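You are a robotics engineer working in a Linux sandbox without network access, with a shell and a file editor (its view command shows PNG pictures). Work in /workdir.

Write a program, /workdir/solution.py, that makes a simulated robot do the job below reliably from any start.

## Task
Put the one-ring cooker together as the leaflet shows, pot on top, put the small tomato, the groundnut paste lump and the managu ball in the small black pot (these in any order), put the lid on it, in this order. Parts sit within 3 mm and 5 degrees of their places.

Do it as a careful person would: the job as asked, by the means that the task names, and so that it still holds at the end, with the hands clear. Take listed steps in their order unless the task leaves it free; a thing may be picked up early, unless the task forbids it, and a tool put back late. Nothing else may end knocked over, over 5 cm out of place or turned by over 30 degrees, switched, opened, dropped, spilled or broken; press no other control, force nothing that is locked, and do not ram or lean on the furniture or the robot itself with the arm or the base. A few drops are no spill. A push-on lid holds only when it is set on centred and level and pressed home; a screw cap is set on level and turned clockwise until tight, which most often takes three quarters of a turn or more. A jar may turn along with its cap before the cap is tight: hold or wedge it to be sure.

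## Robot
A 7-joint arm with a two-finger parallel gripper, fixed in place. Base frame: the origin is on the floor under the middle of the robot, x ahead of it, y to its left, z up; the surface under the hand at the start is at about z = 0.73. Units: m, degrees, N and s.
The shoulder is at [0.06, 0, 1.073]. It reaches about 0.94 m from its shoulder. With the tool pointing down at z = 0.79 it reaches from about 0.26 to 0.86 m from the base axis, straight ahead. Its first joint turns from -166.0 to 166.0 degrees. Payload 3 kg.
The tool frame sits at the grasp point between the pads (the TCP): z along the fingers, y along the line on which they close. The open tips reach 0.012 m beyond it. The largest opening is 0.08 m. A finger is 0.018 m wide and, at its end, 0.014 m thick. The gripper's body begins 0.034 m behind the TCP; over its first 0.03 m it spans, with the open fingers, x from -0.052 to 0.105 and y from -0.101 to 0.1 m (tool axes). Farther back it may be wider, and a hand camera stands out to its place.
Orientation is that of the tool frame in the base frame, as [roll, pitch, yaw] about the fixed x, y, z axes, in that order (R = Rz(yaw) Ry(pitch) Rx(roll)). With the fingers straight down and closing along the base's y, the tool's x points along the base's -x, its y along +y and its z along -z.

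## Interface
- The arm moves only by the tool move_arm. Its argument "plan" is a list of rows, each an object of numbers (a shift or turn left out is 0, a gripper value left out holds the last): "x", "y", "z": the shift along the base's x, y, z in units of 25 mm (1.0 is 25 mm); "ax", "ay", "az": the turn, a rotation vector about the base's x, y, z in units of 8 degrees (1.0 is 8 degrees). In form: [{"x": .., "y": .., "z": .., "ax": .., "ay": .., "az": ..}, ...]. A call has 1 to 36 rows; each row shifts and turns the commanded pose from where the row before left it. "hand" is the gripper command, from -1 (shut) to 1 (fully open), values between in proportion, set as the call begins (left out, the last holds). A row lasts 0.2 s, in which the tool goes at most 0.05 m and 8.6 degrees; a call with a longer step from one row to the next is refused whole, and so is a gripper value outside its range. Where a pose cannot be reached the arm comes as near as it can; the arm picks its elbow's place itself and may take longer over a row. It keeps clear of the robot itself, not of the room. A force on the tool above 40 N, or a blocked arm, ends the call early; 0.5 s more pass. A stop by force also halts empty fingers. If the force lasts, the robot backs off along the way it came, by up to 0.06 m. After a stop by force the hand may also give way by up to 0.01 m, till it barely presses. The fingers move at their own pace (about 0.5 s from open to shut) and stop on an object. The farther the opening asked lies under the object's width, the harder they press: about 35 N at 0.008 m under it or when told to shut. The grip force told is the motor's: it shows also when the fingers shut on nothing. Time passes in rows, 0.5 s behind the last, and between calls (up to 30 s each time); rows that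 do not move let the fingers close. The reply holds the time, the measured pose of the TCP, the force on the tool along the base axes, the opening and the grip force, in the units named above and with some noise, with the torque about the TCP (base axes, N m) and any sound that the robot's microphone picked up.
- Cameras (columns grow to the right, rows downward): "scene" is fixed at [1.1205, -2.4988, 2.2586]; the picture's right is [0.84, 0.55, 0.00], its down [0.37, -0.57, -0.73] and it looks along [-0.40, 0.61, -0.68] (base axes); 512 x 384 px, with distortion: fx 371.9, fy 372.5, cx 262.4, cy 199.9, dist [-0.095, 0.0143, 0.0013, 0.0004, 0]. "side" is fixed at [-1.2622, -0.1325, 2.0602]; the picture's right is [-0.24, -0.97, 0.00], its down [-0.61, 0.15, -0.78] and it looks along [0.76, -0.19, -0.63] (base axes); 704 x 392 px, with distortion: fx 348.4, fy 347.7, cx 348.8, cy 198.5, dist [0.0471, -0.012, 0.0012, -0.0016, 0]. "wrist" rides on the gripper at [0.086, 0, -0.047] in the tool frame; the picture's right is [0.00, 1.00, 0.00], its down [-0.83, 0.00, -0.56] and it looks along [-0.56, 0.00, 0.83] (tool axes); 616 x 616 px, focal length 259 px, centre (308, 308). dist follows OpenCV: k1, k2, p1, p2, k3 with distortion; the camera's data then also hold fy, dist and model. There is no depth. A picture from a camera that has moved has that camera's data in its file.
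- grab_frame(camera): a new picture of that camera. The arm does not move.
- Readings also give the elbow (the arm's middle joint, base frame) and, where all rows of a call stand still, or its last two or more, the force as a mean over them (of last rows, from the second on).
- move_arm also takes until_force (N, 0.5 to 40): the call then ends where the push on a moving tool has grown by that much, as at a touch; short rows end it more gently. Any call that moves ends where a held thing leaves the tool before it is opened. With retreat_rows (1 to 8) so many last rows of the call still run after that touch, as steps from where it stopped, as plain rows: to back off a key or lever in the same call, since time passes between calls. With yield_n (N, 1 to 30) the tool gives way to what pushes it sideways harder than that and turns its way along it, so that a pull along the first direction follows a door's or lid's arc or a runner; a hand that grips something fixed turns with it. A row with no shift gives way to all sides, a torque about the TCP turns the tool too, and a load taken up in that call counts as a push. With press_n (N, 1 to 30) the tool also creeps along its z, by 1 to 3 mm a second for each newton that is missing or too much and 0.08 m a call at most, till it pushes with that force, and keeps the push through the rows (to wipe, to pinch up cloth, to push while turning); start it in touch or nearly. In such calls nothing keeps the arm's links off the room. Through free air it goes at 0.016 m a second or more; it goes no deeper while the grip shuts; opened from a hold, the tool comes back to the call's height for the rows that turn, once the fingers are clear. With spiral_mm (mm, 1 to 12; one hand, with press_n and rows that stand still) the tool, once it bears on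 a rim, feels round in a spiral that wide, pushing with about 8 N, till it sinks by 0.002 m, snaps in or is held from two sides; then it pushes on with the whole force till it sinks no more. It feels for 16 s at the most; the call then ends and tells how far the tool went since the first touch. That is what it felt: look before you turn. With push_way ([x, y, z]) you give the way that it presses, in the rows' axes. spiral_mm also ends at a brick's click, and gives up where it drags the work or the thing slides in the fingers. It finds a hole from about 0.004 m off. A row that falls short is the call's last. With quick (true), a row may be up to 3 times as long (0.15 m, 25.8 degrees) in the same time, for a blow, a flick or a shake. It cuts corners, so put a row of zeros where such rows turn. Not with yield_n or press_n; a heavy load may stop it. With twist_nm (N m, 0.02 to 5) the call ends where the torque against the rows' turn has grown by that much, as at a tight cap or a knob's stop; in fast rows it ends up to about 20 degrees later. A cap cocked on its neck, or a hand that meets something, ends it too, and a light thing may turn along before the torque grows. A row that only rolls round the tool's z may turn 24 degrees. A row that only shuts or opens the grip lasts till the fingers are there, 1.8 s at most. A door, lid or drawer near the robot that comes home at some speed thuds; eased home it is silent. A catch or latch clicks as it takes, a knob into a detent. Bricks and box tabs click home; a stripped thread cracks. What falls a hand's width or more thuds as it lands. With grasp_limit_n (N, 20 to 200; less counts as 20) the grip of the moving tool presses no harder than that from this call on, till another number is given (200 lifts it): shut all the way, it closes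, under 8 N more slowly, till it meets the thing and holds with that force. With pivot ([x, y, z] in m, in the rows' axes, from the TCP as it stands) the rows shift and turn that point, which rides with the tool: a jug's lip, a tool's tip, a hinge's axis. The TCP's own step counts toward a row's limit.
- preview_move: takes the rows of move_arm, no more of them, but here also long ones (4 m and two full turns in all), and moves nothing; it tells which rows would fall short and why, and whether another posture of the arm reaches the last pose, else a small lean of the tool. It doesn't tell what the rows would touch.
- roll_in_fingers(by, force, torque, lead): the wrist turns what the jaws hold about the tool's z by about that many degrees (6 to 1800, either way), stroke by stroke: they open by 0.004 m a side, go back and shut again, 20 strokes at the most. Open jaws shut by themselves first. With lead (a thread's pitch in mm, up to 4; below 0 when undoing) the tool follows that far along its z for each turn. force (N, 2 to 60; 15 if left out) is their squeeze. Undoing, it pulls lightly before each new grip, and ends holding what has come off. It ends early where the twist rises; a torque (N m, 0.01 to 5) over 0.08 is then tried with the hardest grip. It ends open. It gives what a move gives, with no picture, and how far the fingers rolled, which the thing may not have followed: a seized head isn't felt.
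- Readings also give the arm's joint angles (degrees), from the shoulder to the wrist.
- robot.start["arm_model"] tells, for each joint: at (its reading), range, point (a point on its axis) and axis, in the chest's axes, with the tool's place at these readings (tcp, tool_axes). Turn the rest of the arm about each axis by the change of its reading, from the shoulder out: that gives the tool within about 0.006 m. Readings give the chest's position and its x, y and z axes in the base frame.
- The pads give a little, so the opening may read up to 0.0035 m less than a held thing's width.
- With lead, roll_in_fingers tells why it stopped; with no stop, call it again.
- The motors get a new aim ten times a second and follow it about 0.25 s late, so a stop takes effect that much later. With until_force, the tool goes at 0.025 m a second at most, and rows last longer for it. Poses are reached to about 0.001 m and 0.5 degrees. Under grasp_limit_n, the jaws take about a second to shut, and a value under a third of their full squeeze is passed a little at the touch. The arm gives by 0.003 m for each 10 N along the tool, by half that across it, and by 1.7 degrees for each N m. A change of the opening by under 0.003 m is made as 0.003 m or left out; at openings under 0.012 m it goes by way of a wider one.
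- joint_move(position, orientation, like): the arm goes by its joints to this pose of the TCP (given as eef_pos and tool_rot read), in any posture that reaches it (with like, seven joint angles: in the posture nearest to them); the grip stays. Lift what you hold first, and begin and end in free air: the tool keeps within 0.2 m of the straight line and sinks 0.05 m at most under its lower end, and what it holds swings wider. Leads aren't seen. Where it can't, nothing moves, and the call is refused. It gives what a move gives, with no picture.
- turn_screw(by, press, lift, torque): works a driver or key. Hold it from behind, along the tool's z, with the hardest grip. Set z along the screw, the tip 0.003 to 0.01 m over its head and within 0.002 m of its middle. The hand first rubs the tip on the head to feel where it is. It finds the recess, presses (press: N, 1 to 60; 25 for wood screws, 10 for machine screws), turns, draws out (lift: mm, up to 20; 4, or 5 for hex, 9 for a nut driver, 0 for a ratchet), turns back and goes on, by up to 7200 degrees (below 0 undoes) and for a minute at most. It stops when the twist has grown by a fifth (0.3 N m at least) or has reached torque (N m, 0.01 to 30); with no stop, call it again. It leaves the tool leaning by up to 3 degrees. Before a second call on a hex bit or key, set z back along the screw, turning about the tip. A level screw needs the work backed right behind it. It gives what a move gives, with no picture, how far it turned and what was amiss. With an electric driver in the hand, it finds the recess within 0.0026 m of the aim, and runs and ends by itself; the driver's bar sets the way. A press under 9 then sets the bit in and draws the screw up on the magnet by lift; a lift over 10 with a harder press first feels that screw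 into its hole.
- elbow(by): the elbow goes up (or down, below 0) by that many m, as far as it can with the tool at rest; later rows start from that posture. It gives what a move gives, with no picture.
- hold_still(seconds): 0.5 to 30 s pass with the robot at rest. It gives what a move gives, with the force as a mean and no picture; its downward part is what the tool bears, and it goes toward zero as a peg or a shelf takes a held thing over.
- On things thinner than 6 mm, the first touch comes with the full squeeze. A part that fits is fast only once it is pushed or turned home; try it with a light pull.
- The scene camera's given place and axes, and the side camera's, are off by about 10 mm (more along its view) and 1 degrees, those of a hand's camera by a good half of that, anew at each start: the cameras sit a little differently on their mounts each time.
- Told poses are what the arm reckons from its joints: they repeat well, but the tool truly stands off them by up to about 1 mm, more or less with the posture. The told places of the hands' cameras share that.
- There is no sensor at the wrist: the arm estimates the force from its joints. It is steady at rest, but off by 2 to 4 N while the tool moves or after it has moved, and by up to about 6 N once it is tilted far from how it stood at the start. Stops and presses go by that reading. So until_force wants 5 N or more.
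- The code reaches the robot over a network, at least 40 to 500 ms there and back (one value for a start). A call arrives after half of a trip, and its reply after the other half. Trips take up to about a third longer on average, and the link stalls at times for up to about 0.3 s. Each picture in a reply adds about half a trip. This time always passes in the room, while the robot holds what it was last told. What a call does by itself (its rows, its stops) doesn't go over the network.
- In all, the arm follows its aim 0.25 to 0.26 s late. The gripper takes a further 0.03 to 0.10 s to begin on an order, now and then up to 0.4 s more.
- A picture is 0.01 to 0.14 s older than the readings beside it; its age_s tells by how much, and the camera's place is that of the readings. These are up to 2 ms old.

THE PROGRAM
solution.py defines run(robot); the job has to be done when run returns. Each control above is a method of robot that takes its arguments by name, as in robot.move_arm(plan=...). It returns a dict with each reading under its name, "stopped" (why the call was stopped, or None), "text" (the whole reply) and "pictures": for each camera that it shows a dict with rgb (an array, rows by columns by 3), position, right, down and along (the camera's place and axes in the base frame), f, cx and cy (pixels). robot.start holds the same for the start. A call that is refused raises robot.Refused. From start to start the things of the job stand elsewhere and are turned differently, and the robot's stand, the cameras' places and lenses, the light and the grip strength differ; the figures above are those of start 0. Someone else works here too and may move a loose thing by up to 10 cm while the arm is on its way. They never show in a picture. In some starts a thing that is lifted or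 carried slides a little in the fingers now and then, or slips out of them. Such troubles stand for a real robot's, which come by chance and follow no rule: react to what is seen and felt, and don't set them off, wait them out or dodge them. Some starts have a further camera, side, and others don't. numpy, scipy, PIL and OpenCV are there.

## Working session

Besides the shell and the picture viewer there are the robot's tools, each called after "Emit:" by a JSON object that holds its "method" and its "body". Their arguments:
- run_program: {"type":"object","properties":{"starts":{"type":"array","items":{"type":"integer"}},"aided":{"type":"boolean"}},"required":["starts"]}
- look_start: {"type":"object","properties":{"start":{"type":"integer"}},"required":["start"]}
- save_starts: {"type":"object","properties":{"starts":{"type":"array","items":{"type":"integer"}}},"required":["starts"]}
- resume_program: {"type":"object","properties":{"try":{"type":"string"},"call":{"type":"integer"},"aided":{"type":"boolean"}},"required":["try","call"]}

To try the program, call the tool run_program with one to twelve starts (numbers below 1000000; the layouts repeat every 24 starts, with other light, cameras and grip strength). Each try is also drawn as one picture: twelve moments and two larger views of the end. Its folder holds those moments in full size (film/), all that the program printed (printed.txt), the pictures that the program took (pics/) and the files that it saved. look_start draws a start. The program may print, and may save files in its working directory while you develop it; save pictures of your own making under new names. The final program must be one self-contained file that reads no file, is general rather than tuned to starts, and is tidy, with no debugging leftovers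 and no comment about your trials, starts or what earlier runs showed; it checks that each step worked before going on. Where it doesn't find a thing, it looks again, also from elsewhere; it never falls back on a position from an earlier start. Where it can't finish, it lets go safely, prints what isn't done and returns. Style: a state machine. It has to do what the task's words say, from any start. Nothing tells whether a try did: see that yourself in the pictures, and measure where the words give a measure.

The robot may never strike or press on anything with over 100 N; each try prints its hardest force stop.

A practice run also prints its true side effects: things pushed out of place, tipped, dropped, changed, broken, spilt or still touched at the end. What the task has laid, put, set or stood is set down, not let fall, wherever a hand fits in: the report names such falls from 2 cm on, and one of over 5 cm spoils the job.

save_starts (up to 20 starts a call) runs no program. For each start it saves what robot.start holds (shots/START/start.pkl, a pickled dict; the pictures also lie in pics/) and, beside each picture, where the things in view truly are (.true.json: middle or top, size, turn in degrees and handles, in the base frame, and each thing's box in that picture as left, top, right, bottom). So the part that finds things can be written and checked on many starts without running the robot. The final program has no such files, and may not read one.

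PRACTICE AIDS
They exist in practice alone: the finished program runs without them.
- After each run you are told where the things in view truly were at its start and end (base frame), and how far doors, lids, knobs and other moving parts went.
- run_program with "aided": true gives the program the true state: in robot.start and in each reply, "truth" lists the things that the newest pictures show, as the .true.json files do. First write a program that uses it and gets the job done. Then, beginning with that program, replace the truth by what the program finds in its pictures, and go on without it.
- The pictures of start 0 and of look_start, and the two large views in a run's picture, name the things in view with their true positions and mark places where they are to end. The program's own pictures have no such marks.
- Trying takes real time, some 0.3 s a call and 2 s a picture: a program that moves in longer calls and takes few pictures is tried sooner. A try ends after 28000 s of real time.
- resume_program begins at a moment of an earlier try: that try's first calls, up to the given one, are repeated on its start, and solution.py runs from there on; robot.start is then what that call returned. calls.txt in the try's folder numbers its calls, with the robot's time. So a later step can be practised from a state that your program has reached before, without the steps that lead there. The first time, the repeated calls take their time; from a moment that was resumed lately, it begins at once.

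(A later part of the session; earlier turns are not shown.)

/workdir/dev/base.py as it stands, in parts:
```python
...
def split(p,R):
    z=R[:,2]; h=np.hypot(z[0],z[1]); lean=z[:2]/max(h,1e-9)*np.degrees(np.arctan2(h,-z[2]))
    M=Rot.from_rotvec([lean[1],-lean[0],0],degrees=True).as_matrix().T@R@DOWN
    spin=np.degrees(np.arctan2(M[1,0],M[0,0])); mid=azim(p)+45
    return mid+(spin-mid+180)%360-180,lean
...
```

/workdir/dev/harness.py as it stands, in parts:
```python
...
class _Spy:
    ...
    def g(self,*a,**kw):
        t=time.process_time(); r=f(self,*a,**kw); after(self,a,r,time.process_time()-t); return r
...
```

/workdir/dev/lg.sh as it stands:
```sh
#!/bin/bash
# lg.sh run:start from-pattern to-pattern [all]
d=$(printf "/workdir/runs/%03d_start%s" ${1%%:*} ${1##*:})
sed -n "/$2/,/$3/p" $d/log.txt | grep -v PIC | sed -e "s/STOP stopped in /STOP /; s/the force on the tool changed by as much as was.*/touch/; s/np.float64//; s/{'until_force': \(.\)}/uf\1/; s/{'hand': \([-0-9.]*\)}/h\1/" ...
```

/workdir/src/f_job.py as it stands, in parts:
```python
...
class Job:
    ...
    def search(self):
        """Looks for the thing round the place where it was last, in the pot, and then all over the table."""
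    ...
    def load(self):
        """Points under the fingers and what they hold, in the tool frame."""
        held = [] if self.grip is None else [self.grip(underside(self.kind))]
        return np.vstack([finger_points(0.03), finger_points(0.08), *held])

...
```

```bash
cd /workdir; python3 - <<'E'
import pickle
r=pickle.load(open('runs/084_start156/rec.pkl','rb'))
print(r[93][1]['stopped']); print(r[93][1]['text'][:700])
E
grep -l "passed its limit" runs/0{27,57,67,73,84}_start*/log.txt | wc -l; grep -h "passed its limit" runs/0{27,57,67,73,84}_start*/log.txt | cut -c1-170; dev/lg.sh 84:166 "choose tomato" "verify tomato" all | cut -c1-150
```

```text
stopped in row 1: the force on the tool passed its limit at 40 N (the readings are from after the stop); the commanded pose is now the measured one
time_s: 212.9
eef_pos: [0.4772, -0.1583, 0.771]
tool_rot: [180.0, 0.3, -132.4]
force: [1.1, 0.9, -0.2]
mean force: [-0.28, -0.58, 2.26]
moment: [-0.3, 0.15, -0.14]
opening: 0.0059
finger_force: 26.2
joint angles: [-29.5, 22.2, 6.7, 145.4, -10.0, 12.6, -61.2]
elbow: [0.2352, -0.0878, 1.3351]
joints allow a turn about the tool's z of: [230.0, -190.0]
chest position: [0.0001, 0.0, 1.0731]
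chest axes: [[1.0, 0.0, 0.0], [0.0, 1.0, 0.0], [0.0, 0.0, 1.0]]
stops so far: 1, the hardest at 40 N
stopped in row 1: the force on the tool passed its limit at 40 N (the readings are from after the stop); the commanded pose is now the measured one
4
  #93 207.0s n3 {'hand': -1.0} [0.5913, 0.203, 0.7704] s-16 p0.2 r0.0 w0.0163 g0.9 F[-0.5, 0.9, 2.5] STOP stopped in row 1: the force on the tool passed its limit at 40 N
  #100 221.0s n3 {'hand': -1.0} [0.6195, -0.2265, 0.7712] s72 p-0.0 r0.0 w0.0058 g30.3 F[0.5, -0.1, 0.0] STOP stopped in row 1: the force on the tool passed its limit at 
  #76 170.8s n8 {'hand': -1.0, 'grasp_limit_n': 100} [0.5841, 0.2542, 0.771] s-13 p-0.2 r-0.3 w0.0058 g43.7 F[-0.4, 1.9, -1.5] STOP stopped in row 1: the force on the too
  #93 212.9s n8 {'hand': -1.0, 'grasp_limit_n': 100} [0.4772, -0.1583, 0.771] s68 p-0.3 r-0.0 w0.0059 g26.2 F[1.1, 0.9, -0.2] STOP stopped in row 1: the force on the tool
== choose tomato -> APPROACH cpu0.0
   plan ([7.825, 0.467, 0.761, -0.0, -0.0, -0.0], 0.0, None) cpu0.5
  #236 497.2s n20 h0.575 [0.5223, 0.0624, 0.9481] s-7 p-0.0 r-0.4 w0.0628 g0.1 F[0.6, 0.4, 0.9]    
  #237 499.2s n6  [0.5224, 0.0628, 0.8606] s-8 p0.0 r0.1 w0.0628 g0.0 F[1.9, 0.6, 0.0]    
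   track tomato True [0.5239, 0.0635, 0.738] y-0.0 t0.0 1.00/68 c0.81 err[0.9, 0.5, 0.2] dy-5.0 tt0
  #239 502.1s n7 h0.575 [0.523, 0.0631, 0.8004] s-8 p0.1 r0.1 w0.0628 g0.1 F[1.2, 0.6, 0.7]    
   track tomato True [0.5245, 0.0635, 0.738] y0.0 t0.0 1.00/65 c0.82 err[1.5, 0.5, 0.2] dy-5.0 tt0
== approach tomato -> GRASP cpu1.1
  #241 506.3s n13 uf8 [0.5241, 0.0628, 0.7602] s-8 p0.1 r0.1 w0.0628 g0.1 F[2.1, -0.9, 0.8]    
  #242 507.9s n3 h0.26 [0.5241, 0.0628, 0.7603] s-8 p0.1 r0.1 w0.0509 g0.2 F[2.1, -0.9, 0.8]    
  #243 509.4s n3 h0.413 [0.5241, 0.0628, 0.7603] s-8 p0.1 r0.1 w0.0569 g0.0 F[2.1, -0.8, 0.8]    
  #244 511.3s n3 h0.249 [0.5241, 0.0628, 0.7603] s-8 p0.1 r0.1 w0.0499 g0.1 F[2.1, -0.8, 0.8]    
  #245 512.6s n0 {'seconds': 0.5} [0.5241, 0.0628, 0.7603] s-8 p0.1 r0.1 w0.0499 g0.0 F[2.1, -0.8, 0.8]    
  #246 514.0s n0 {'seconds': 0.5} [0.5241, 0.0628, 0.7603] s-8 p0.1 r0.1 w0.0499 g0.1 F[2.1, -0.9, 0.8]    
  #247 515.3s n0 {'seconds': 0.5} [0.5241, 0.0628, 0.7603] s-8 p0.1 r0.1 w0.0499 g0.1 F[2.2, -0.9, 0.8]    
  #248 517.1s n3 h0.388 [0.5241, 0.0628, 0.7603] s-8 p0.1 r0.1 w0.056 g0.0 F[2.1, -0.8, 0.8]    
  #249 518.8s n3 h0.224 [0.5241, 0.0628, 0.7603] s-8 p0.1 r0.1 w0.049 g0.0 F[2.1, -0.9, 0.8]    
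  #250 520.2s n0 {'seconds': 0.5} [0.5241, 0.0628, 0.7603] s-8 p0.1 r0.1 w0.049 g0.0 F[2.1, -0.8, 0.7]    
  #251 521.5s n0 {'seconds': 0.5} [0.5241, 0.0628, 0.7603] s-8 p0.1 r0.1 w0.049 g0.0 F[2.2, -0.9, 0.7]    
  #252 522.9s n0 {'seconds': 0.5} [0.5241, 0.0628, 0.7603] s-8 p0.1 r0.1 w0.049 g0.1 F[2.2, -0.9, 0.7]    
  #253 524.5s n3 h0.366 [0.5241, 0.0628, 0.7603] s-8 p0.1 r0.1 w0.0549 g0.0 F[2.1, -0.8, 0.7]    
  #254 526.0s n3 h0.202 [0.5241, 0.0628, 0.7603] s-8 p0.1 r0.1 w0.0479 g0.1 F[2.2, -0.8, 0.8]    
  #255 527.3s n0 {'seconds': 0.5} [0.5241, 0.0628, 0.7603] s-8 p0.1 r0.1 w0.0479 g0.1 F[2.1, -0.7, 0.8]    
  #256 528.6s n0 {'seconds': 0.5} [0.5241, 0.0628, 0.7603] s-8 p0.1 r0.1 w0.0479 g0.0 F[2.1, -0.7, 0.7]    
  #257 530.0s n0 {'seconds': 0.5} [0.5241, 0.0628, 0.7603] s-8 p0.1 r0.1 w0.0479 g0.0 F[2.1, -0.7, 0.8]    
  #258 531.4s n3 h0.338 [0.5241, 0.0628, 0.7603] s-8 p0.1 r0.1 w0.0538 g0.2 F[2.2, -0.7, 0.7]    
  #259 533.1s n3 h0.174 [0.5241, 0.0628, 0.7603] s-8 p0.1 r0.1 w0.047 g0.4 F[2.1, -0.8, 0.7]    
  #260 534.4s n0 {'seconds': 0.5} [0.5241, 0.0628, 0.7603] s-8 p0.1 r0.1 w0.047 g0.7 F[2.1, -0.9, 0.7]    
  #261 535.7s n0 {'seconds': 0.5} [0.5241, 0.0628, 0.7603] s-8 p0.1 r0.1 w0.047 g0.5 F[2.1, -0.8, 0.7]    
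  #262 537.0s n0 {'seconds': 0.5} [0.5241, 0.0628, 0.7603] s-8 p0.1 r0.1 w0.047 g0.3 F[2.2, -0.8, 0.6]    
  #263 538.7s n3 h0.316 [0.5241, 0.0628, 0.7603] s-8 p0.1 r0.1 w0.0529 g0.1 F[2.2, -0.8, 0.7]    
  #264 540.6s n5  [0.524, 0.0629, 0.7746] s-8 p0.1 r0.1 w0.0529 g0.1 F[1.4, 1.0, 0.1]    
  #265 542.5s n3 h0.151 [0.524, 0.063, 0.7746] s-8 p0.1 r0.1 w0.0455 g0.2 F[1.5, 1.0, 0.2]    
  #266 544.0s n3  [0.524, 0.0631, 0.7754] s-8 p0.1 r0.1 w0.0455 g0.1 F[1.5, 1.4, 0.1]    
  #267 548.2s n17 uf8 [0.5242, 0.0624, 0.7611] s-8 p-0.3 r0.0 w0.0455 g0.0 F[-0.1, -0.3, 0.1]    
  #268 549.5s n0 {'seconds': 0.5} [0.5242, 0.0624, 0.7611] s-8 p-0.3 r0.0 w0.0455 g0.0 F[0.0, -0.3, 0.1]    
  #269 550.8s n0 {'seconds': 0.5} [0.5242, 0.0624, 0.7611] s-8 p-0.3 r0.0 w0.0455 g0.0 F[-0.1, -0.4, 0.2]    
  #270 552.2s n0 {'seconds': 0.5} [0.5242, 0.0624, 0.7611] s-8 p-0.3 r0.0 w0.0455 g0.1 F[0.0, -0.3, 0.2]    
  #271 553.6s n3 h0.278 [0.5242, 0.0624, 0.7611] s-8 p-0.3 r0.0 w0.0517 g0.1 F[-0.1, -0.3, 0.3]    
  #272 555.2s n3 h0.114 [0.5242, 0.0624, 0.7611] s-8 p-0.3 r0.0 w0.0446 g0.1 F[-0.1, -0.4, 0.2]    
  #273 556.5s n0 {'seconds': 0.5} [0.5242, 0.0624, 0.7611] s-8 p-0.3 r0.0 w0.0446 g0.6 F[-0.1, -0.3, 0.2]    
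  #274 557.9s n0 {'seconds': 0.5} [0.5242, 0.0624, 0.7611] s-8 p-0.3 r0.0 w0.0446 g0.5 F[-0.1, -0.3, 0.2]    
  #275 559.2s n0 {'seconds': 0.5} [0.5242, 0.0624, 0.7611] s-8 p-0.3 r0.0 w0.0446 g0.1 F[-0.1, -0.3, 0.2]    
  #276 560.9s n3 h0.256 [0.5242, 0.0624, 0.7611] s-8 p-0.3 r0.0 w0.0506 g0.2 F[-0.2, -0.3, 0.1]    
  #277 562.8s n3 h0.091 [0.5242, 0.0624, 0.761] s-8 p-0.3 r0.0 w0.0436 g0.0 F[-0.1, -0.3, 0.2]    
  #278 564.1s n0 {'seconds': 0.5} [0.5242, 0.0624, 0.761] s-8 p-0.3 r0.0 w0.0436 g0.1 F[-0.1, -0.2, 0.1]    
  #279 565.5s n0 {'seconds': 0.5} [0.5242, 0.0624, 0.761] s-8 p-0.3 r0.0 w0.0436 g0.1 F[-0.1, -0.3, 0.1]    
  #280 566.8s n0 {'seconds': 0.5} [0.5242, 0.0624, 0.761] s-8 p-0.3 r0.0 w0.0436 g0.0 F[-0.1, -0.3, 0.1]    
  #281 568.4s n3 h0.231 [0.5242, 0.0624, 0.761] s-8 p-0.3 r0.0 w0.0495 g0.0 F[-0.1, -0.3, 0.1]    
  #282 570.0s n3 h0.066 [0.5242, 0.0624, 0.761] s-8 p-0.3 r0.0 w0.0425 g0.0 F[-0.1, -0.4, 0.1]    
  #283 571.4s n0 {'seconds': 0.5} [0.5242, 0.0624, 0.761] s-8 p-0.3 r0.0 w0.0425 g0.0 F[-0.1, -0.4, 0.1]    
  #284 572.7s n0 {'seconds': 0.5} [0.5242, 0.0624, 0.761] s-8 p-0.3 r0.0 w0.0425 g0.0 F[-0.1, -0.4, 0.1]    
  #285 574.0s n0 {'seconds': 0.5} [0.5242, 0.0624, 0.761] s-8 p-0.3 r0.0 w0.0425 g0.0 F[-0.1, -0.4, 0.1]    
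  #286 575.5s n3 h0.204 [0.5242, 0.0624, 0.761] s-8 p-0.3 r0.0 w0.0484 g0.1 F[-0.1, -0.4, 0.1]    
  #287 577.1s n3 h0.039 [0.5242, 0.0624, 0.761] s-8 p-0.3 r0.0 w0.0418 g1.7 F[0.0, -0.4, 0.1]    
  #288 578.5s n0 {'seconds': 0.5} [0.5242, 0.0624, 0.761] s-8 p-0.3 r0.0 w0.0418 g1.1 F[0.0, -0.5, 0.1]    
  #289 579.8s n0 {'seconds': 0.5} [0.5242, 0.0624, 0.761] s-8 p-0.3 r0.0 w0.0418 g0.8 F[-0.1, -0.5, 0.1]    
  #290 581.2s n0 {'seconds': 0.5} [0.5242, 0.0624, 0.761] s-8 p-0.3 r0.0 w0.0418 g1.3 F[0.0, -0.5, 0.0]    
  #291 583.2s n6  [0.524, 0.0631, 0.7682] s-8 p0.0 r-0.3 w0.0418 g0.7 F[-0.6, 1.2, 0.0]    
  #292 584.5s n0 {'seconds': 0.5} [0.5239, 0.0632, 0.7681] s-8 p0.1 r-0.3 w0.0416 g0.4 F[-0.6, 1.3, 0.1]    
  #293 585.9s n0 {'seconds': 0.5} [0.5239, 0.0632, 0.7681] s-8 p0.1 r-0.3 w0.0416 g1.1 F[-0.6, 1.2, 0.1]    
  #294 587.2s n0 {'seconds': 0.5} [0.5239, 0.0632, 0.7681] s-8 p0.1 r-0.3 w0.0416 g1.1 F[-0.6, 1.3, 0.0]    
  #295 589.2s n6 uf8 [0.5241, 0.0632, 0.7611] s-8 p0.0 r-0.3 w0.0416 g0.6 F[0.3, 0.8, 2.5]    
  #296 590.8s n3 h0.186 [0.5241, 0.0633, 0.7611] s-8 p-0.1 r0.2 w0.0475 g0.1 F[1.1, 1.4, 1.2]    
  #297 592.7s n5  [0.5242, 0.0625, 0.7746] s-8 p0.0 r-0.3 w0.0475 g0.1 F[1.3, 0.3, 0.6]    
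  #298 594.1s n3 h0.021 [0.5241, 0.0627, 0.7755] s-7 p0.0 r-0.3 w0.041 g1.9 F[1.5, 0.6, 0.1] STOP row 3: the held thing left the tool; the commanded p
  #299 598.5s n18 uf8 [0.5242, 0.0628, 0.7618] s-8 p0.0 r0.0 w0.041 g1.4 F[1.0, 1.8, 3.4]    
  #300 599.9s n0 {'seconds': 0.5} [0.5242, 0.0627, 0.7618] s-8 p-0.0 r0.0 w0.041 g2.0 F[1.1, 1.9, 3.3]    
  #301 601.3s n0 {'seconds': 0.5} [0.5242, 0.0627, 0.7618] s-8 p-0.0 r0.0 w0.041 g2.3 F[1.3, 1.7, 3.3]    
  #302 602.6s n0 {'seconds': 0.5} [0.5242, 0.0626, 0.7618] s-8 p-0.0 r0.0 w0.041 g1.9 F[1.4, 1.6, 3.3]    
  #303 604.6s n6  [0.524, 0.0626, 0.7678] s-8 p-0.0 r0.0 w0.041 g1.7 F[1.2, 0.4, 0.6]    
  #304 606.0s n0 {'seconds': 0.5} [0.524, 0.0625, 0.7677] s-8 p-0.0 r0.0 w0.041 g1.7 F[1.3, 0.4, 0.6]    
  #305 607.3s n0 {'seconds': 0.5} [0.524, 0.0625, 0.7677] s-8 p-0.0 r0.0 w0.041 g1.6 F[1.2, 0.4, 0.6]    
  #306 608.7s n0 {'seconds': 0.5} [0.524, 0.0625, 0.7677] s-8 p-0.0 r0.0 w0.041 g2.2 F[1.3, 0.4, 0.6]    
== grasp tomato -> CARRY cpu0.3
  #307 610.9s n7  [0.5241, 0.0624, 0.7876] s-8 p-0.0 r0.0 w0.041 g1.6 F[2.1, 0.1, -1.7]    
  #308 616.9s n23  [0.7703, -0.0436, 0.9557] s-46 p-0.1 r-0.2 w0.041 g1.9 F[0.9, 0.2, 0.7]    
  #309 618.4s n3  [0.7704, -0.0439, 0.9315] s-47 p0.1 r0.2 w0.041 g1.8 F[0.7, 0.6, 0.9]    
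== carry tomato -> LINE_UP cpu0.7
   held True [0.7712, -0.0434, 0.9093] y-50.3 t0.3 slid [-0.   0.   0.1] 0.51/35 c0.86 err[1.3, -0.4, 1.4] dy-5.3 tt1
   measure cooker [0.7503, -0.0194, 0.73] y0.0 t0.0 0.00/0 c0.00 err[0.3, 0.6, 0.0] dy0.0 tt0
   measure pot [0.7507, -0.02, 0.834] y90.5 t0.0 0.98/206 c0.67 err[0.7, -0.0, 0.0] dy-0.5 tt0
  #311 622.8s n10  [0.7806, -0.0373, 0.9559] s-27 p-0.3 r-0.1 w0.041 g2.0 F[3.1, -0.3, 0.0]    
  #312 624.8s n6  [0.7809, -0.0387, 0.931] s-27 p0.2 r0.3 w0.041 g2.2 F[2.1, 0.1, 0.2]    
   held True [0.7814, -0.0384, 0.8998] y-30.0 t0.4 slid [-0.2 -0.1  8.6] 0.60/19 c0.93 err[2.5, -0.3, -7.0] dy-5.0 tt1
   measure cooker [0.7503, -0.0194, 0.73] y0.0 t0.0 0.00/0 c0.00 err[0.3, 0.6, 0.0] dy0.0 tt0
   measure pot [0.7504, -0.0199, 0.834] y90.5 t0.0 1.00/194 c0.73 err[0.4, 0.1, 0.0] dy-0.5 tt0
== line_up tomato -> SET_DOWN cpu1.8
  #314 629.4s n12 uf7 [0.7797, -0.038, 0.8937] s-27 p0.2 r-0.4 w0.041 g1.6 F[0.6, 0.3, -0.7]    
  #315 632.6s n12 uf5 [0.78, -0.0381, 0.8787] s-27 p-0.1 r-0.0 w0.041 g1.6 F[1.5, 1.3, -0.9]    
  #316 634.3s n3 h0.375 [0.7801, -0.038, 0.8788] s-27 p-0.2 r-0.0 w0.0551 g0.1 F[1.5, 1.3, -0.5]    
  #317 636.9s n9  [0.7806, -0.0379, 0.909] s-27 p-0.2 r-0.0 w0.0551 g0.0 F[1.3, 0.0, -2.0]    
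  #318 638.8s n5  [0.7807, -0.038, 0.9691] s-27 p-0.2 r-0.0 w0.0551 g0.0 F[2.7, 1.4, -1.0]    
== set_down tomato -> VERIFY cpu0.0
  #319 643.1s n15  [0.7573, -0.0513, 1.0395] s-72 p30.2 r0.2 w0.0551 g0.0 F[2.2, 0.7, -0.1]    
   measure cooker [0.7503, -0.0195, 0.73] y0.0 t0.0 1.00/64 c0.12 err[0.3, 0.5, 0.0] dy0.0 tt0
   measure pot [0.7506, -0.02, 0.834] y90.7 t0.0 1.00/317 c0.70 err[0.6, -0.0, 0.0] dy-0.3 tt0
   locate managu ball True [0.7528, 0.0103, 0.838] y-0.0 t0.0 0.78/63 c0.67 err[1.8, 0.3, -2.1] dy-5.0 tt0
   locate tomato True [0.7796, -0.035, 0.838] y-0.0 t0.0 0.72/60 c0.80 err[1.6, 2.0, 0.2] dy-6.0 tt0
   seated pot True [-0.6 -0.2  0. ] [0.7506, -0.02, 0.834] y90.7 t0.0
== verify tomato -> CHOOSE cpu1.0
```

```bash
cd /workdir/dev; cat t_ladder.py; python3 t_ladder.py tomato 084 083 073 | cut -c1-330
```

```text
import sys,glob,re
name=sys.argv[1]
for run in sys.argv[2:]:
  for d in sorted(glob.glob(f'/workdir/runs/{int(run):03d}_start*')):
    L=open(d+'/log.txt').read().split('\n')
    on=False
    for l in L:
        if l.startswith('== approach '+name) and 'GRASP' in l: on=True; seq=[]; continue
        if on and l.startswith('== grasp'):
            on=False
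            out=[];i=0
            z0=seq[0][1] if seq else 0
            while i<len(seq):
                if i+3<len(seq) and all(s[0] for s in seq[i+1:i+4]) and not seq[i][0]:
                    g=[s[3] for s in seq[i:i+4]]; up=seq[i][1]-z0>0.005
                    t=('^' if up else f'{seq[i+3][2]*1000:.1f}:')+f'{sum(g)/4:.2f}'
                    if max(g)>3: t+=f'!{max(g):.0f}'
                    if max(g)>0.3 or sum(g)>1 or up: out.append(t)
                    i+=4
                else:
                    if seq[i][4]: out.append(f'T{(seq[i][1]-z0)*1000:.0f}@{seq[i][2]*1000:.1f}')
                    i+=1
            print(d[-12:].replace('_start',':'),' '.join(out),l.split('->')[1].split()[0][:3])
        if on:
            m=re.match(r"  #\d+ \S+ n(\d+) (\{.*\})? ?\[([^\]]*)\].* w(\S+) g(\S+) F",l)
            if m: seq.append(('seconds' in (m[2] or ''),float(m[3].split(',')[2]),float(m[4]),float(m[5]),'force on the tool' in l))
084:153 47.3:0.68 ^0.45 46.6:1.23 ^1.18 CAR
084:154 47.7:0.70 ^0.60 47.1:1.43 ^1.40 CAR
084:155 46.5:3.00!3 ^3.00!3 CAR
084:159 47.7:0.55 47.2:1.45 ^1.73 CAR
084:161 47.9:0.18 47.2:0.60 T12@44.6 REC
084:161 46.9:0.62 ^0.28 45.9:0.82 ^0.90 CAR
084:162 47.6:0.65 ^0.05 46.8:1.00 ^0.85 T14@45.2 REC
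084:162 45.2:0.33 44.9:1.43 ^1.32 CAR
084:163 48.1:0.75 ^0.75 47.3:0.88 ^1.07 CAR
084:164 47.9:0.33 47.3:1.23 ^1.70 CAR
084:166 47.0:0.47 44.6:0.33 41.8:1.23 ^0.83 41.0:1.90 ^1.80 CAR
084:167 47.3:1.02 ^0.97 CAR
084:168 46.8:1.15 ^0.50 T10@45.0 REC
084:168 48.1:0.42 T7@47.3 REC
084:168 46.5:0.30 45.8:0.23 45.0:0.25 43.2:5.33!6 ^5.58!6 CAR
083:152 48.0:0.60 47.3:1.15 ^0.95 CAR
073:144 46.7:1.12 ^0.78 46.2:1.75 ^1.60 CAR
073:145 47.6:0.55 47.0:0.88 ^0.62 46.4:1.65 ^1.52 CAR
073:146 47.7:0.18 47.0:1.38 ^1.23 CAR
073:147 47.1:0.68 ^0.08 46.4:1.38 ^1.10 CAR
073:148 47.2:0.28 45.4:4.38!5 ^4.32!5 CAR
073:149 47.5:1.05 ^1.57 CAR
073:150 47.5:0.38 46.7:1.32 ^1.20 CAR
073:151 48.5:0.78 ^0.78 47.8:0.72 ^1.15 CAR
073:157 48.1:0.70 ^0.08 47.3:1.55 ^1.23 CAR
073:158 46.7:0.10 45.8:1.43 ^1.55 CAR
073:160 47.9:0.82 ^0.60 47.3:0.88 ^0.95 CAR
073:165 47.4:0.38 47.1:1.23 ^0.85 46.6:1.23 ^1.62 CAR
```

```bash
cd /workdir; echo 'def run(robot): pass' > solution.py; sed -n 264,270p runs/084_start166/calls.txt | cut -c1-200
```

```text
264 540.6 s move_arm
265 542.5 s move_arm
266 544.0 s move_arm
267 548.2 s move_arm
268 549.5 s hold_still
269 550.8 s hold_still
270 552.2 s hold_still
```

Emit:
{"method": "resume_program", "body": {"try": "084_start166", "call": 266}}

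```text
start 166: the program ran to its end; ended at 544 s after 0 calls; force stops 0; side effects: none; picture: runs/085_start166/film.png
truly, at the start (base frame, m): burner crown middle [0.802, 0.169, 0.74], turned 13.0 degrees; little burner cap middle [0.876, 0.263, 0.737], turned -110.0 degrees; square pan support middle [0.539, 0.237, 0.753], turned -143.0 degrees; small black pot middle [0.51, -0.288, 0.769], turned 151.0 degrees; small tomato middle [0.523, 0.063, 0.757], turned 20.0 degrees; pot top [0.51, -0.288, 0.734], turned 151.0 degrees; groundnut paste lump middle [0.523, -0.097, 0.755], turned -90.0 degrees; managu ball middle [0.523, -0.016, 0.758], turned -90.0 degrees; steel pot lid middle [0.776, -0.258, 0.75], turned -103.0 degrees; prep board middle [0.523, -0.017, 0.734], turned -90.0 degrees; one-ring cooker middle [0.748, -0.02, 0.769], turned -90.0 degrees
truly, at the end (base frame, m): square pan support middle [0.751, -0.02, 0.811], turned 180.0 degrees; small black pot middle [0.75, -0.02, 0.873], turned 91.0 degrees; small tomato middle [0.523, 0.063, 0.757], turned 20.0 degrees; pot top [0.75, -0.02, 0.838], turned 91.0 degrees; groundnut paste lump middle [0.523, -0.097, 0.755], turned -90.0 degrees; managu ball middle [0.751, 0.01, 0.858], turned -85.0 degrees; steel pot lid middle [0.776, -0.258, 0.75], turned -103.0 degrees; prep board middle [0.523, -0.017, 0.734], turned -90.0 degrees; one-ring cooker middle [0.748, -0.02, 0.769], turned -90.0 degrees; crank grip middle [0.655, 0.39, 0.758], turned -90.0 degrees; upper burr middle [0.565, 0.415, 0.74], turned -90.0 degrees; spacer collar middle [0.655, 0.455, 0.745], turned -90.0 degrees; mill thumb nut middle [0.73, 0.447, 0.739], turned -90.0 degrees; lower burr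 middle [0.565, 0.505, 0.737], turned -90.0 degrees
```

Emit:
{"method": "resume_program", "body": {"try": "084_start166", "call": 297}}

```text
start 166: the program ran to its end; ended at 593 s after 0 calls; force stops 0; side effects: mg tomato broken; picture: runs/086_start166/film.png
truly, at the start (base frame, m): burner crown middle [0.802, 0.169, 0.74], turned 13.0 degrees; little burner cap middle [0.876, 0.263, 0.737], turned -110.0 degrees; square pan support middle [0.539, 0.237, 0.753], turned -143.0 degrees; small black pot middle [0.51, -0.288, 0.769], turned 151.0 degrees; small tomato middle [0.523, 0.063, 0.757], turned 20.0 degrees; pot top [0.51, -0.288, 0.734], turned 151.0 degrees; groundnut paste lump middle [0.523, -0.097, 0.755], turned -90.0 degrees; managu ball middle [0.523, -0.016, 0.758], turned -90.0 degrees; steel pot lid middle [0.776, -0.258, 0.75], turned -103.0 degrees; prep board middle [0.523, -0.017, 0.734], turned -90.0 degrees; one-ring cooker middle [0.748, -0.02, 0.769], turned -90.0 degrees
truly, at the end (base frame, m): square pan support middle [0.751, -0.02, 0.811], turned 180.0 degrees; small black pot middle [0.75, -0.02, 0.873], turned 91.0 degrees; small tomato middle [0.522, 0.063, 0.757], turned 20.0 degrees; groundnut paste lump middle [0.523, -0.097, 0.755], turned -90.0 degrees; steel pot lid middle [0.776, -0.258, 0.75], turned -103.0 degrees; prep board middle [0.523, -0.017, 0.734], turned -90.0 degrees; one-ring cooker middle [0.748, -0.02, 0.769], turned -90.0 degrees; crank grip middle [0.655, 0.39, 0.758], turned -90.0 degrees; upper burr middle [0.565, 0.415, 0.74], turned -90.0 degrees; spacer collar middle [0.655, 0.455, 0.745], turned -90.0 degrees; mill thumb nut middle [0.73, 0.447, 0.739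], turned -90.0 degrees; lower burr middle [0.565, 0.505, 0.737], turned -90.0 degrees
```

```bash
cd /workdir; cat > solution.py <<'E'
def run(robot):
    for i in range(15):
        r=robot.move_arm(plan=[{'z':-0.04},{}],until_force=8)
        print(r['eef_pos'],r['opening'],r['finger_force'],r['force'],(r['stopped'] or '')[:30])
E
```

```text
(no output)
```

Emit:
{"method": "resume_program", "body": {"try": "084_start166", "call": 266}}

```text
start 166: the program ran to its end; ended at 563 s after 15 calls; force stops 0; side effects: none; picture: runs/087_start166/film.png
truly, at the start (base frame, m): burner crown middle [0.802, 0.169, 0.74], turned 13.0 degrees; little burner cap middle [0.876, 0.263, 0.737], turned -110.0 degrees; square pan support middle [0.539, 0.237, 0.753], turned -143.0 degrees; small black pot middle [0.51, -0.288, 0.769], turned 151.0 degrees; small tomato middle [0.523, 0.063, 0.757], turned 20.0 degrees; pot top [0.51, -0.288, 0.734], turned 151.0 degrees; groundnut paste lump middle [0.523, -0.097, 0.755], turned -90.0 degrees; managu ball middle [0.523, -0.016, 0.758], turned -90.0 degrees; steel pot lid middle [0.776, -0.258, 0.75], turned -103.0 degrees; prep board middle [0.523, -0.017, 0.734], turned -90.0 degrees; one-ring cooker middle [0.748, -0.02, 0.769], turned -90.0 degrees
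truly, at the end (base frame, m): square pan support middle [0.751, -0.02, 0.811], turned 180.0 degrees; small black pot middle [0.75, -0.02, 0.873], turned 91.0 degrees; small tomato middle [0.523, 0.063, 0.757], turned 20.0 degrees; groundnut paste lump middle [0.523, -0.097, 0.755], turned -90.0 degrees; steel pot lid middle [0.776, -0.258, 0.75], turned -103.0 degrees; prep board middle [0.523, -0.017, 0.734], turned -90.0 degrees; one-ring cooker middle [0.748, -0.02, 0.769], turned -90.0 degrees; crank grip middle [0.655, 0.39, 0.758], turned -90.0 degrees; upper burr middle [0.565, 0.415, 0.74], turned -90.0 degrees; spacer collar middle [0.655, 0.455, 0.745], turned -90.0 degrees; mill thumb nut middle [0.73, 0.447, 0.739], turned -90.0 degrees; lower burr middle [0.565, 0.505, 0.737], turned -90.0 degrees
[0.524, 0.063, 0.7745] 0.0455 0.1 [0.9, 1.2, -0.1] 
[0.524, 0.063, 0.7736] 0.0455 0.0 [0.4, 0.5, -0.1] 
[0.5239, 0.063, 0.7727] 0.0455 0.0 [1.3, 0.9, -0.3] 
[0.5239, 0.063, 0.7716] 0.0455 0.1 [1.7, 1.0, -0.3] 
[0.524, 0.063, 0.7705] 0.0455 0.1 [1.8, 0.9, 0.7] 
[0.5241, 0.0629, 0.7696] 0.0455 0.0 [1.6, 0.6, 0.1] 
[0.5243, 0.0629, 0.7685] 0.0455 0.0 [1.4, 0.1, -0.4] 
[0.5242, 0.063, 0.7676] 0.0455 0.0 [1.7, 0.1, -0.3] 
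[0.524, 0.0629, 0.7664] 0.0455 0.0 [2.4, -0.4, 0.0] 
[0.5242, 0.0629, 0.7657] 0.0455 0.1 [2.4, -0.2, 0.7] 
[0.524, 0.063, 0.7648] 0.0455 0.0 [1.7, 0.7, 0.3] 
[0.524, 0.0631, 0.7637] 0.0455 0.0 [1.5, 0.7, -0.1] 
[0.5241, 0.063, 0.7628] 0.0455 0.2 [1.1, 1.0, 0.1] 
[0.5241, 0.0631, 0.7616] 0.0455 0.1 [1.3, 1.2, 1.1] 
[0.5241, 0.0631, 0.7609] 0.0455 0.0 [1.0, 0.7, 0.8]
```

```bash
cd /workdir/dev; cat > t_grid.py <<'E'
import glob,re,numpy as np
rows=[]
for d in sorted(glob.glob('/workdir/runs/08[34]_start*')+glob.glob('/workdir/runs/073_start*')):
    on=None; w0=None
    for l in open(d+'/log.txt'):
        m=re.match(r'== approach (tomato|managu|groundnut).* GRASP',l)
        if m: on=m[1]; z0=None; continue
        if l.startswith('== grasp'): on=None
        m=re.match(r"  #\d+ \S+ n(\d+) (\{.*\})? ?\[([^\]]*)\].* w(\S+) g(\S+) F",l)
        if m:
            z=float(m[3].split(',')[2]); w=float(m[4])
            if on:
                z0=z0 or z
                h=re.search(r"'hand': ([-\d.]+)",m[2] or '')
                if h:
                    ask=(float(h[1])+1)*40
                    if ask<w0*1000-3 and w0<0.062: rows.append((on,z-z0>0.01,ask,w*1000,float(m[5]),'left the' in l,d[-12:]))
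            w0=w
for on in ('tomato','managu','groundnut'):
  for up in (False,True):
    r=[x for x in rows if x[0]==on and x[1]==up]
    if not r: continue
    e=np.array([x[3]-x[2] for x in r]); g=np.array([x[4] for x in r])
    print(on,up,len(r),'free',np.round(np.percentile(e[g<0.25],[0,5,25,50,75,95,100]),2) if (g<0.25).any() else '', 'touch',np.round(np.percentile(e[g>=0.25],[0,5,25,50,75,95,100]),2) if (g>=0.25).any() else '')
print([(x[6],round(x[2],1),round(x[3],1),x[4]) for x in rows if x[1] and x[0]=='tomato'])
E
python3 t_grid.py;  python3 t_ladder.py managu 084 | cut -c1-200;  python3 t_ladder.py groundnut 084 083| cut -c1-200
```

```text
tomato False 104 free [-0.48 -0.24 -0.14 -0.06 -0.02  0.16  0.24] touch [-0.94 -0.84  0.04  0.16  0.26  0.43  0.66]
tomato True 21 free [-0.54 -0.4  -0.2  -0.06  0.05  0.25  0.26] touch [-1.14 -0.7   0.06  0.16  0.22  0.4   0.44]
managu False 170 free [-0.54 -0.24 -0.15 -0.06  0.04  0.16  0.24] touch [-3.56 -1.29 -0.05  0.09  0.24  0.41  0.56]
managu True 39 free [-0.26 -0.24 -0.14  0.02  0.15  0.36  0.46] touch 
groundnut False 167 free [-0.5  -0.29 -0.16 -0.04  0.04  0.16  0.94] touch [-2.54 -1.7  -0.11  0.04  0.16  0.36  0.44]
[('073_start144', 45.8, 46.2, 2.1), ('073_start145', 46.6, 46.8, 0.5), ('073_start145', 45.8, 46.2, 0.9), ('073_start147', 46.2, 46.0, 0.0), ('073_start151', 47.6, 47.5, 0.1), ('073_start157', 47.2, 46.9, 0.0), ('073_start160', 47.0, 46.9, 0.1), ('073_start165', 46.2, 46.1, 0.1), ('083_start152', 47.0, 47.1, 0.1), ('084_start153', 46.4, 46.6, 1.0), ('084_start154', 46.8, 46.8, 0.5), ('084_start159', 46.8, 46.8, 0.2), ('084_start161', 46.2, 46.5, 0.2), ('084_start161', 46.0, 46.2, 0.1), ('084_start162', 46.6, 46.4, 0.1), ('084_start162', 45.4, 45.6, 0.6), ('084_start163', 47.2, 47.0, 0.7), ('084_start166',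 46.0, 45.5, 0.2), ('084_start166', 40.8, 41.0, 1.9), ('084_start168', 45.8, 44.7, 4.6), ('084_start168', 47.2, 47.3, 0.3)]
084:153 53.3:0.45 52.6:0.82 ^0.85 T8@51.7 REC
084:153 51.7:0.38 51.1:1.18 ^1.07 CAR
084:154 51.9:0.45 51.3:1.27 ^0.95 T5@50.1 REC
084:154 50.7:0.70 ^0.70 50.1:1.27 ^1.18 CAR
084:155 50.4:0.72 ^0.95 T13@49.3 REC
084:155 50.7:0.55 50.1:1.07 ^1.20 CAR
084:155 51.8:0.42 51.0:0.38 REC
084:155 52.4:0.53 T5@49.8 REC
084:155 51.0:0.50 50.4:1.43 ^1.00 CAR
084:159 53.1:0.25 52.4:1.12 ^1.05 CAR
084:161 52.8:0.33 51.2:4.00!4 ^4.03!4 CAR
084:162 53.0:0.40 52.6:1.05 ^1.15 CAR
084:163 48.7:1.53 ^1.75 CAR
084:164 50.8:1.40 ^1.05 CAR
084:166 52.7:0.47 51.8:2.27 ^0.30 50.9:0.72 ^0.75 REC
084:166 49.9:0.78 ^0.95 CAR
084:167 50.8:4.03!4 ^3.97!4 CAR
084:168 52.8:0.53 52.3:1.85 ^0.03 49.9:0.60 49.4:2.75!3 ^2.15 CAR
084:168 50.7:0.38 48.6:4.78!5 ^4.95!5 CAR
084:153 49.6:0.30 48.7:0.53 46.6:1.02 ^1.02 CAR
084:154 45.6:0.42 45.0:0.28 44.4:1.20 ^0.95 CAR
084:155 49.6:0.33 48.7:0.30 47.9:0.75 ^0.55 47.3:0.80 ^0.70 46.8:1.20 ^0.98 CAR
084:159 46.3:0.42 45.5:0.78 45.5:0.42 44.8:0.78 ^0.80 CAR
084:161 49.2:0.40 48.2:0.33 46.2:0.82 ^1.12 CAR
084:162 46.8:0.68 ^0.30 46.0:0.40 45.2:0.68 ^0.80 CAR
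084:163 49.3:0.28 48.3:0.38 47.7:0.68 ^0.88 CAR
084:164 50.2:0.15 49.3:0.50 48.3:0.68 ^0.55 47.7:0.78 ^0.85 CAR
084:166 49.0:0.38 48.1:0.55 ^0.70 45.7:1.20 ^1.47 CAR
084:167 47.3:0.42 46.6:1.12 ^0.28 43.1:1.30 ^1.12 CAR
084:168 49.1:0.25 46.8:1.52 ^1.43 CAR
083:152 47.3:0.25 46.4:0.48 REC
083:152 46.9:0.15 46.0:0.55 ^0.23 45.1:0.68 ^0.62 44.2:1.23 ^1.00 CAR
```

```bash
cd /workdir/dev; ./lg.sh 84:161 "approach tomato -> GRASP" "grasp tomato" all | cut -c1-140 | sed -n '14,30p'; echo;  ./lg.sh 84:168 "approach tomato -> GRASP" "grasp tomato -> CARRY" all | grep -v seconds | cut -c1-140 | sed -n '8,60p'
```

```text
  #162 362.4s n3 h0.346 [0.5398, 0.1714, 0.7608] s-20 p-0.0 r-0.1 w0.0541 g0.0 F[0.4, -2.4, 3.6]    
  #163 364.0s n3 h0.181 [0.5398, 0.1714, 0.7608] s-20 p-0.0 r-0.2 w0.0472 g1.1 F[0.4, -2.3, 3.5]    
  #164 365.2s n0 {'seconds': 0.5} [0.5398, 0.1714, 0.7608] s-20 p-0.0 r-0.2 w0.0472 g0.4 F[0.4, -2.3, 3.6]    
  #165 366.5s n0 {'seconds': 0.5} [0.5398, 0.1714, 0.7608] s-20 p-0.0 r-0.2 w0.0472 g0.4 F[0.4, -2.3, 3.6]    
  #166 367.8s n0 {'seconds': 0.5} [0.5398, 0.1714, 0.7608] s-20 p-0.0 r-0.2 w0.0472 g0.5 F[0.4, -2.3, 3.6]    
  #167 369.2s n3 h0.321 [0.5398, 0.1714, 0.7608] s-20 p-0.0 r-0.1 w0.0535 g0.1 F[0.4, -2.4, 3.6]    
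  #168 370.9s n5  [0.5397, 0.1715, 0.7753] s-20 p-0.0 r-0.2 w0.0535 g0.0 F[0.3, -1.0, 0.1]    
  #169 372.7s n3 h0.156 [0.5396, 0.172, 0.7753] s-20 p-0.0 r-0.1 w0.0465 g0.2 F[-0.1, -1.3, 1.1]    
  #170 374.1s n3  [0.5397, 0.1717, 0.7754] s-19 p-0.1 r0.2 w0.0469 g0.1 F[0.4, -2.7, 0.4]    
  #171 375.8s n17 uf8 [0.5403, 0.1712, 0.7732] s-19 p-0.1 r0.1 w0.0446 g2.7 F[-0.3, -1.6, 1.2] STOP row 5: touch
  #172 377.4s n3 h0.575 [0.5403, 0.1712, 0.7732] s-19 p-0.1 r0.1 w0.0627 g0.1 F[-0.2, -1.5, 1.2]    
== grasp tomato -> RECOVER cpu0.1
== approach tomato -> GRASP cpu1.0
  #178 389.3s n13 uf8 [0.5399, 0.171, 0.7609] s-60 p-0.1 r0.3 w0.0627 g0.1 F[1.2, 0.5, 1.2]    
  #179 390.9s n3 h0.26 [0.5398, 0.1711, 0.7608] s-60 p-0.1 r0.3 w0.0508 g0.0 F[1.1, 0.5, 1.2]    
  #180 392.4s n3 h0.411 [0.5398, 0.1711, 0.7608] s-60 p-0.1 r0.3 w0.0568 g0.1 F[1.1, 0.6, 1.2]    
  #181 394.1s n3 h0.246 [0.5398, 0.171, 0.7608] s-60 p-0.1 r0.3 w0.0498 g0.0 F[1.1, 0.6, 1.1]    

  #262 511.9s n3 h0.356 [0.3911, 0.2438, 0.7601] s-37 p0.0 r0.1 w0.0546 g0.0 F[0.1, 1.7, -0.2]    
  #263 513.4s n3 h0.191 [0.3911, 0.2438, 0.7601] s-37 p0.0 r0.1 w0.0476 g0.0 F[0.2, 1.7, -0.1]    
  #267 518.6s n3 h0.331 [0.3911, 0.2438, 0.7601] s-37 p0.0 r0.1 w0.0538 g0.1 F[0.1, 1.6, -0.2]    
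  #268 524.8s n3 h0.166 [0.3911, 0.2438, 0.7601] s-37 p-0.0 r-0.0 w0.0468 g0.8 F[0.1, 1.6, -0.1]    
  #272 530.6s n7  [0.3915, 0.2437, 0.7686] s-37 p0.0 r0.1 w0.0468 g0.8 F[1.0, 1.5, -3.1]    
  #276 536.5s n7 uf8 [0.3907, 0.2433, 0.761] s-36 p-0.0 r0.1 w0.0468 g0.6 F[1.0, 2.7, -1.3]    
  #277 537.8s n3 h0.311 [0.3903, 0.2435, 0.761] s-36 p0.2 r-0.2 w0.0528 g0.1 F[1.1, 2.3, -1.0]    
  #278 539.5s n5  [0.3909, 0.244, 0.7753] s-37 p0.1 r-0.2 w0.0528 g0.0 F[1.1, 1.4, -0.6]    
  #279 541.2s n3 h0.146 [0.3911, 0.244, 0.7754] s-36 p-0.2 r0.2 w0.0447 g4.6 F[1.1, 1.4, 0.0]    
  #280 543.9s n17 uf8 [0.3916, 0.2438, 0.7702] s-36 p0.1 r-0.1 w0.045 g5.6 F[1.3, 1.1, -0.3] STOP row 10: touch
  #281 545.4s n3 h0.575 [0.3917, 0.2438, 0.7702] s-36 p0.1 r-0.1 w0.0632 g0.1 F[1.4, 1.3, 0.5]    
== grasp tomato -> RECOVER cpu0.1
  #282 547.4s n6  [0.3908, 0.2436, 0.8104] s-36 p0.1 r-0.1 w0.0632 g0.1 F[0.4, 1.2, -1.9]    
== recover tomato -> APPROACH cpu0.0
   plan ([36.491, 0.412, 0.761, 30.0, -0.0, 0.0], 0.0, None) cpu0.6
  #283 550.6s n9 h0.575 [0.391, 0.2444, 0.8602] s-6 p0.0 r-0.0 w0.0632 g0.1 F[1.0, 1.8, -2.3]    
   track tomato True [0.3928, 0.2451, 0.738] y0.0 t0.0 1.00/68 c0.79 err[0.8, 1.1, 1.2] dy-5.0 tt8
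  #285 553.0s n6 h0.575 [0.3932, 0.2438, 0.8006] s-6 p0.0 r-0.0 w0.0632 g0.0 F[0.2, 2.9, -0.8]    
   track tomato True [0.3931, 0.2449, 0.738] y0.0 t0.0 1.00/65 c0.79 err[1.1, 0.9, 1.2] dy-5.0 tt8
== approach tomato -> GRASP cpu1.3
  #287 557.0s n13 uf8 [0.3928, 0.2442, 0.7604] s-6 p0.0 r-0.0 w0.0632 g0.0 F[-0.6, 0.9, 0.0]    
  #288 558.7s n3 h0.26 [0.3927, 0.2442, 0.7605] s-6 p0.0 r-0.0 w0.0502 g0.0 F[-0.8, 1.2, -0.1]    
  #289 560.2s n3 h0.396 [0.3928, 0.2441, 0.7605] s-6 p0.0 r-0.0 w0.0562 g0.1 F[-0.8, 1.1, -0.1]    
  #290 561.7s n3 h0.232 [0.3928, 0.2441, 0.7605] s-6 p0.0 r-0.0 w0.0491 g0.0 F[-0.5, 1.1, -0.2]    
  #294 567.0s n3 h0.368 [0.3928, 0.2441, 0.7605] s-6 p0.0 r-0.0 w0.0551 g0.1 F[-0.6, 1.1, -0.1]    
  #295 568.3s n3 h0.204 [0.3927, 0.2442, 0.7605] s-6 p0.0 r-0.0 w0.0481 g0.0 F[-0.7, 1.3, 0.1]    
  #299 573.4s n3 h0.343 [0.3927, 0.2442, 0.7605] s-6 p0.0 r-0.0 w0.0541 g0.0 F[-0.6, 1.1, -0.2]    
  #300 575.2s n5  [0.3934, 0.244, 0.7749] s-6 p0.0 r-0.0 w0.0541 g0.0 F[0.7, 1.8, -1.3]    
  #301 576.5s n3 h0.179 [0.3934, 0.244, 0.7748] s-6 p0.0 r-0.0 w0.0473 g0.3 F[0.6, 1.9, -1.3]    
  #302 577.8s n3  [0.3934, 0.2439, 0.7762] s-6 p0.0 r-0.0 w0.0473 g0.1 F[0.8, 1.3, -1.2]    
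  #303 579.3s n3  [0.3926, 0.2448, 0.7746] s-6 p0.0 r-0.0 w0.0473 g0.0 F[2.0, 1.1, -0.8]    
  #304 580.6s n3  [0.3933, 0.2434, 0.7762] s-6 p0.0 r-0.0 w0.0473 g0.0 F[0.9, 1.0, -1.0]    
  #305 582.0s n3  [0.3926, 0.2442, 0.7753] s-6 p0.0 r-0.0 w0.0473 g0.1 F[0.4, 0.6, -0.8]    
  #306 585.2s n17 uf8 [0.393, 0.2434, 0.7671] s-6 p-0.1 r-0.1 w0.0473 g0.1 F[0.9, 1.2, -2.2] STOP row 13: touch
  #307 586.8s n3 h0.575 [0.3928, 0.2438, 0.7671] s-6 p-0.1 r-0.1 w0.0634 g0.1 F[0.4, 0.8, -1.7]    
== grasp tomato -> RECOVER cpu0.1
  #308 588.7s n6  [0.3925, 0.244, 0.8068] s-6 p-0.1 r-0.1 w0.0634 g0.0 F[0.0, 1.4, -1.5]    
== recover tomato -> APPROACH cpu0.0
   plan ([36.329, 0.413, 0.761, 50.0, -0.0, 0.0], 0.0, None) cpu0.6
  #309 591.5s n7 h0.575 [0.3936, 0.2442, 0.8604] s14 p-0.0 r-0.0 w0.0634 g0.1 F[-0.4, 2.8, -2.2]    
   track tomato True [0.3932, 0.2454, 0.738] y0.0 t0.0 1.00/68 c0.81 err[1.2, 1.4, 1.2] dy-2.0 tt8
  #311 594.2s n7 h0.575 [0.3928, 0.244, 0.8001] s14 p-0.0 r-0.0 w0.0634 g0.0 F[1.3, 2.0, -0.3]    
   track tomato True [0.3932, 0.245, 0.738] y0.0 t0.0 0.97/65 c0.82 err[1.2, 1.0, 1.2] dy-2.0 tt8
== approach tomato -> GRASP cpu1.2
  #313 598.1s n13 uf8 [0.3929, 0.2443, 0.7604] s14 p-0.0 r-0.0 w0.0634 g0.2 F[0.9, 1.6, 0.0]    
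  #314 599.6s n3 h0.26 [0.3928, 0.2443, 0.7604] s14 p-0.0 r-0.0 w0.0504 g0.0 F[0.8, 1.7, -0.1]    
  #315 601.1s n3 h0.401 [0.3928, 0.2443, 0.7604] s14 p-0.0 r-0.0 w0.0564 g0.1 F[0.9, 1.7, -0.1]    
  #316 602.7s n3 h0.236 [0.3928, 0.2443, 0.7604] s14 p-0.0 r-0.0 w0.0494 g0.1 F[0.8, 1.6, -0.1]    
  #320 608.0s n3 h0.376 [0.3928, 0.2443, 0.7604] s14 p-0.0 r-0.0 w0.0554 g0.1 F[0.8, 1.6, -0.1]    
  #321 609.5s n3 h0.211 [0.3928, 0.2443, 0.7604] s14 p-0.0 r-0.0 w0.0484 g0.1 F[0.9, 1.8, -0.2]    
  #325 614.7s n3 h0.351 [0.3928, 0.2443, 0.7604] s14 p-0.0 r-0.0 w0.0543 g0.2 F[0.9, 1.7, 0.0]    
  #326 616.2s n3 h0.186 [0.3928, 0.2443, 0.7604] s14 p-0.0 r-0.0 w0.0473 g0.1 F[1.0, 1.8, 0.1]    
  #330 621.4s n3 h0.323 [0.3928, 0.2443, 0.7604] s14 p-0.0 r-0.0 w0.0533 g0.1 F[0.8, 1.7, 0.0]    
```

```bash
cd /workdir; cat > solution.py <<'E'
def run(robot):
    def op(w,n=3): return robot.move_arm(plan=[{}]*n,hand=w/40-1)
    def s(r): return f"{r['eef_pos'][2]*1000-760.8:.0f}:{r['opening']*1000:.1f}/{r['finger_force']}/{r['force'][2]}"+('!' if r['stopped'] else '')
    r=robot.move_arm(plan=[{'z':0.2}]*2+[{}]*2)
    for w,up in ((46.2,0.7),(46.2,1.0),(46.2,1.3),(46.2,1.6),(46.2,2.0)):
        op(w+6); a=op(w); b=op(w+up); print('ask',w,up,s(a),s(b))
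    for w,up in ((46.2,1.0),(45.3,1.0)):
        op(w+6); a=op(w); r=op(w+up); out=[s(a),s(r)]
        while r['eef_pos'][2]>0.7615 and len(out)<20:
            r=robot.move_arm(plan=[{'z':-0.04}]*2+[{}]); out.append(s(r))
        out+=[s(robot.hold_still(seconds=1)) for _ in range(2)]
        print(w,up,*out)
        r=op(w+7); robot.move_arm(plan=[{'z':0.2}]*5+[{}]*2)
E
```

```text
(no output)
```

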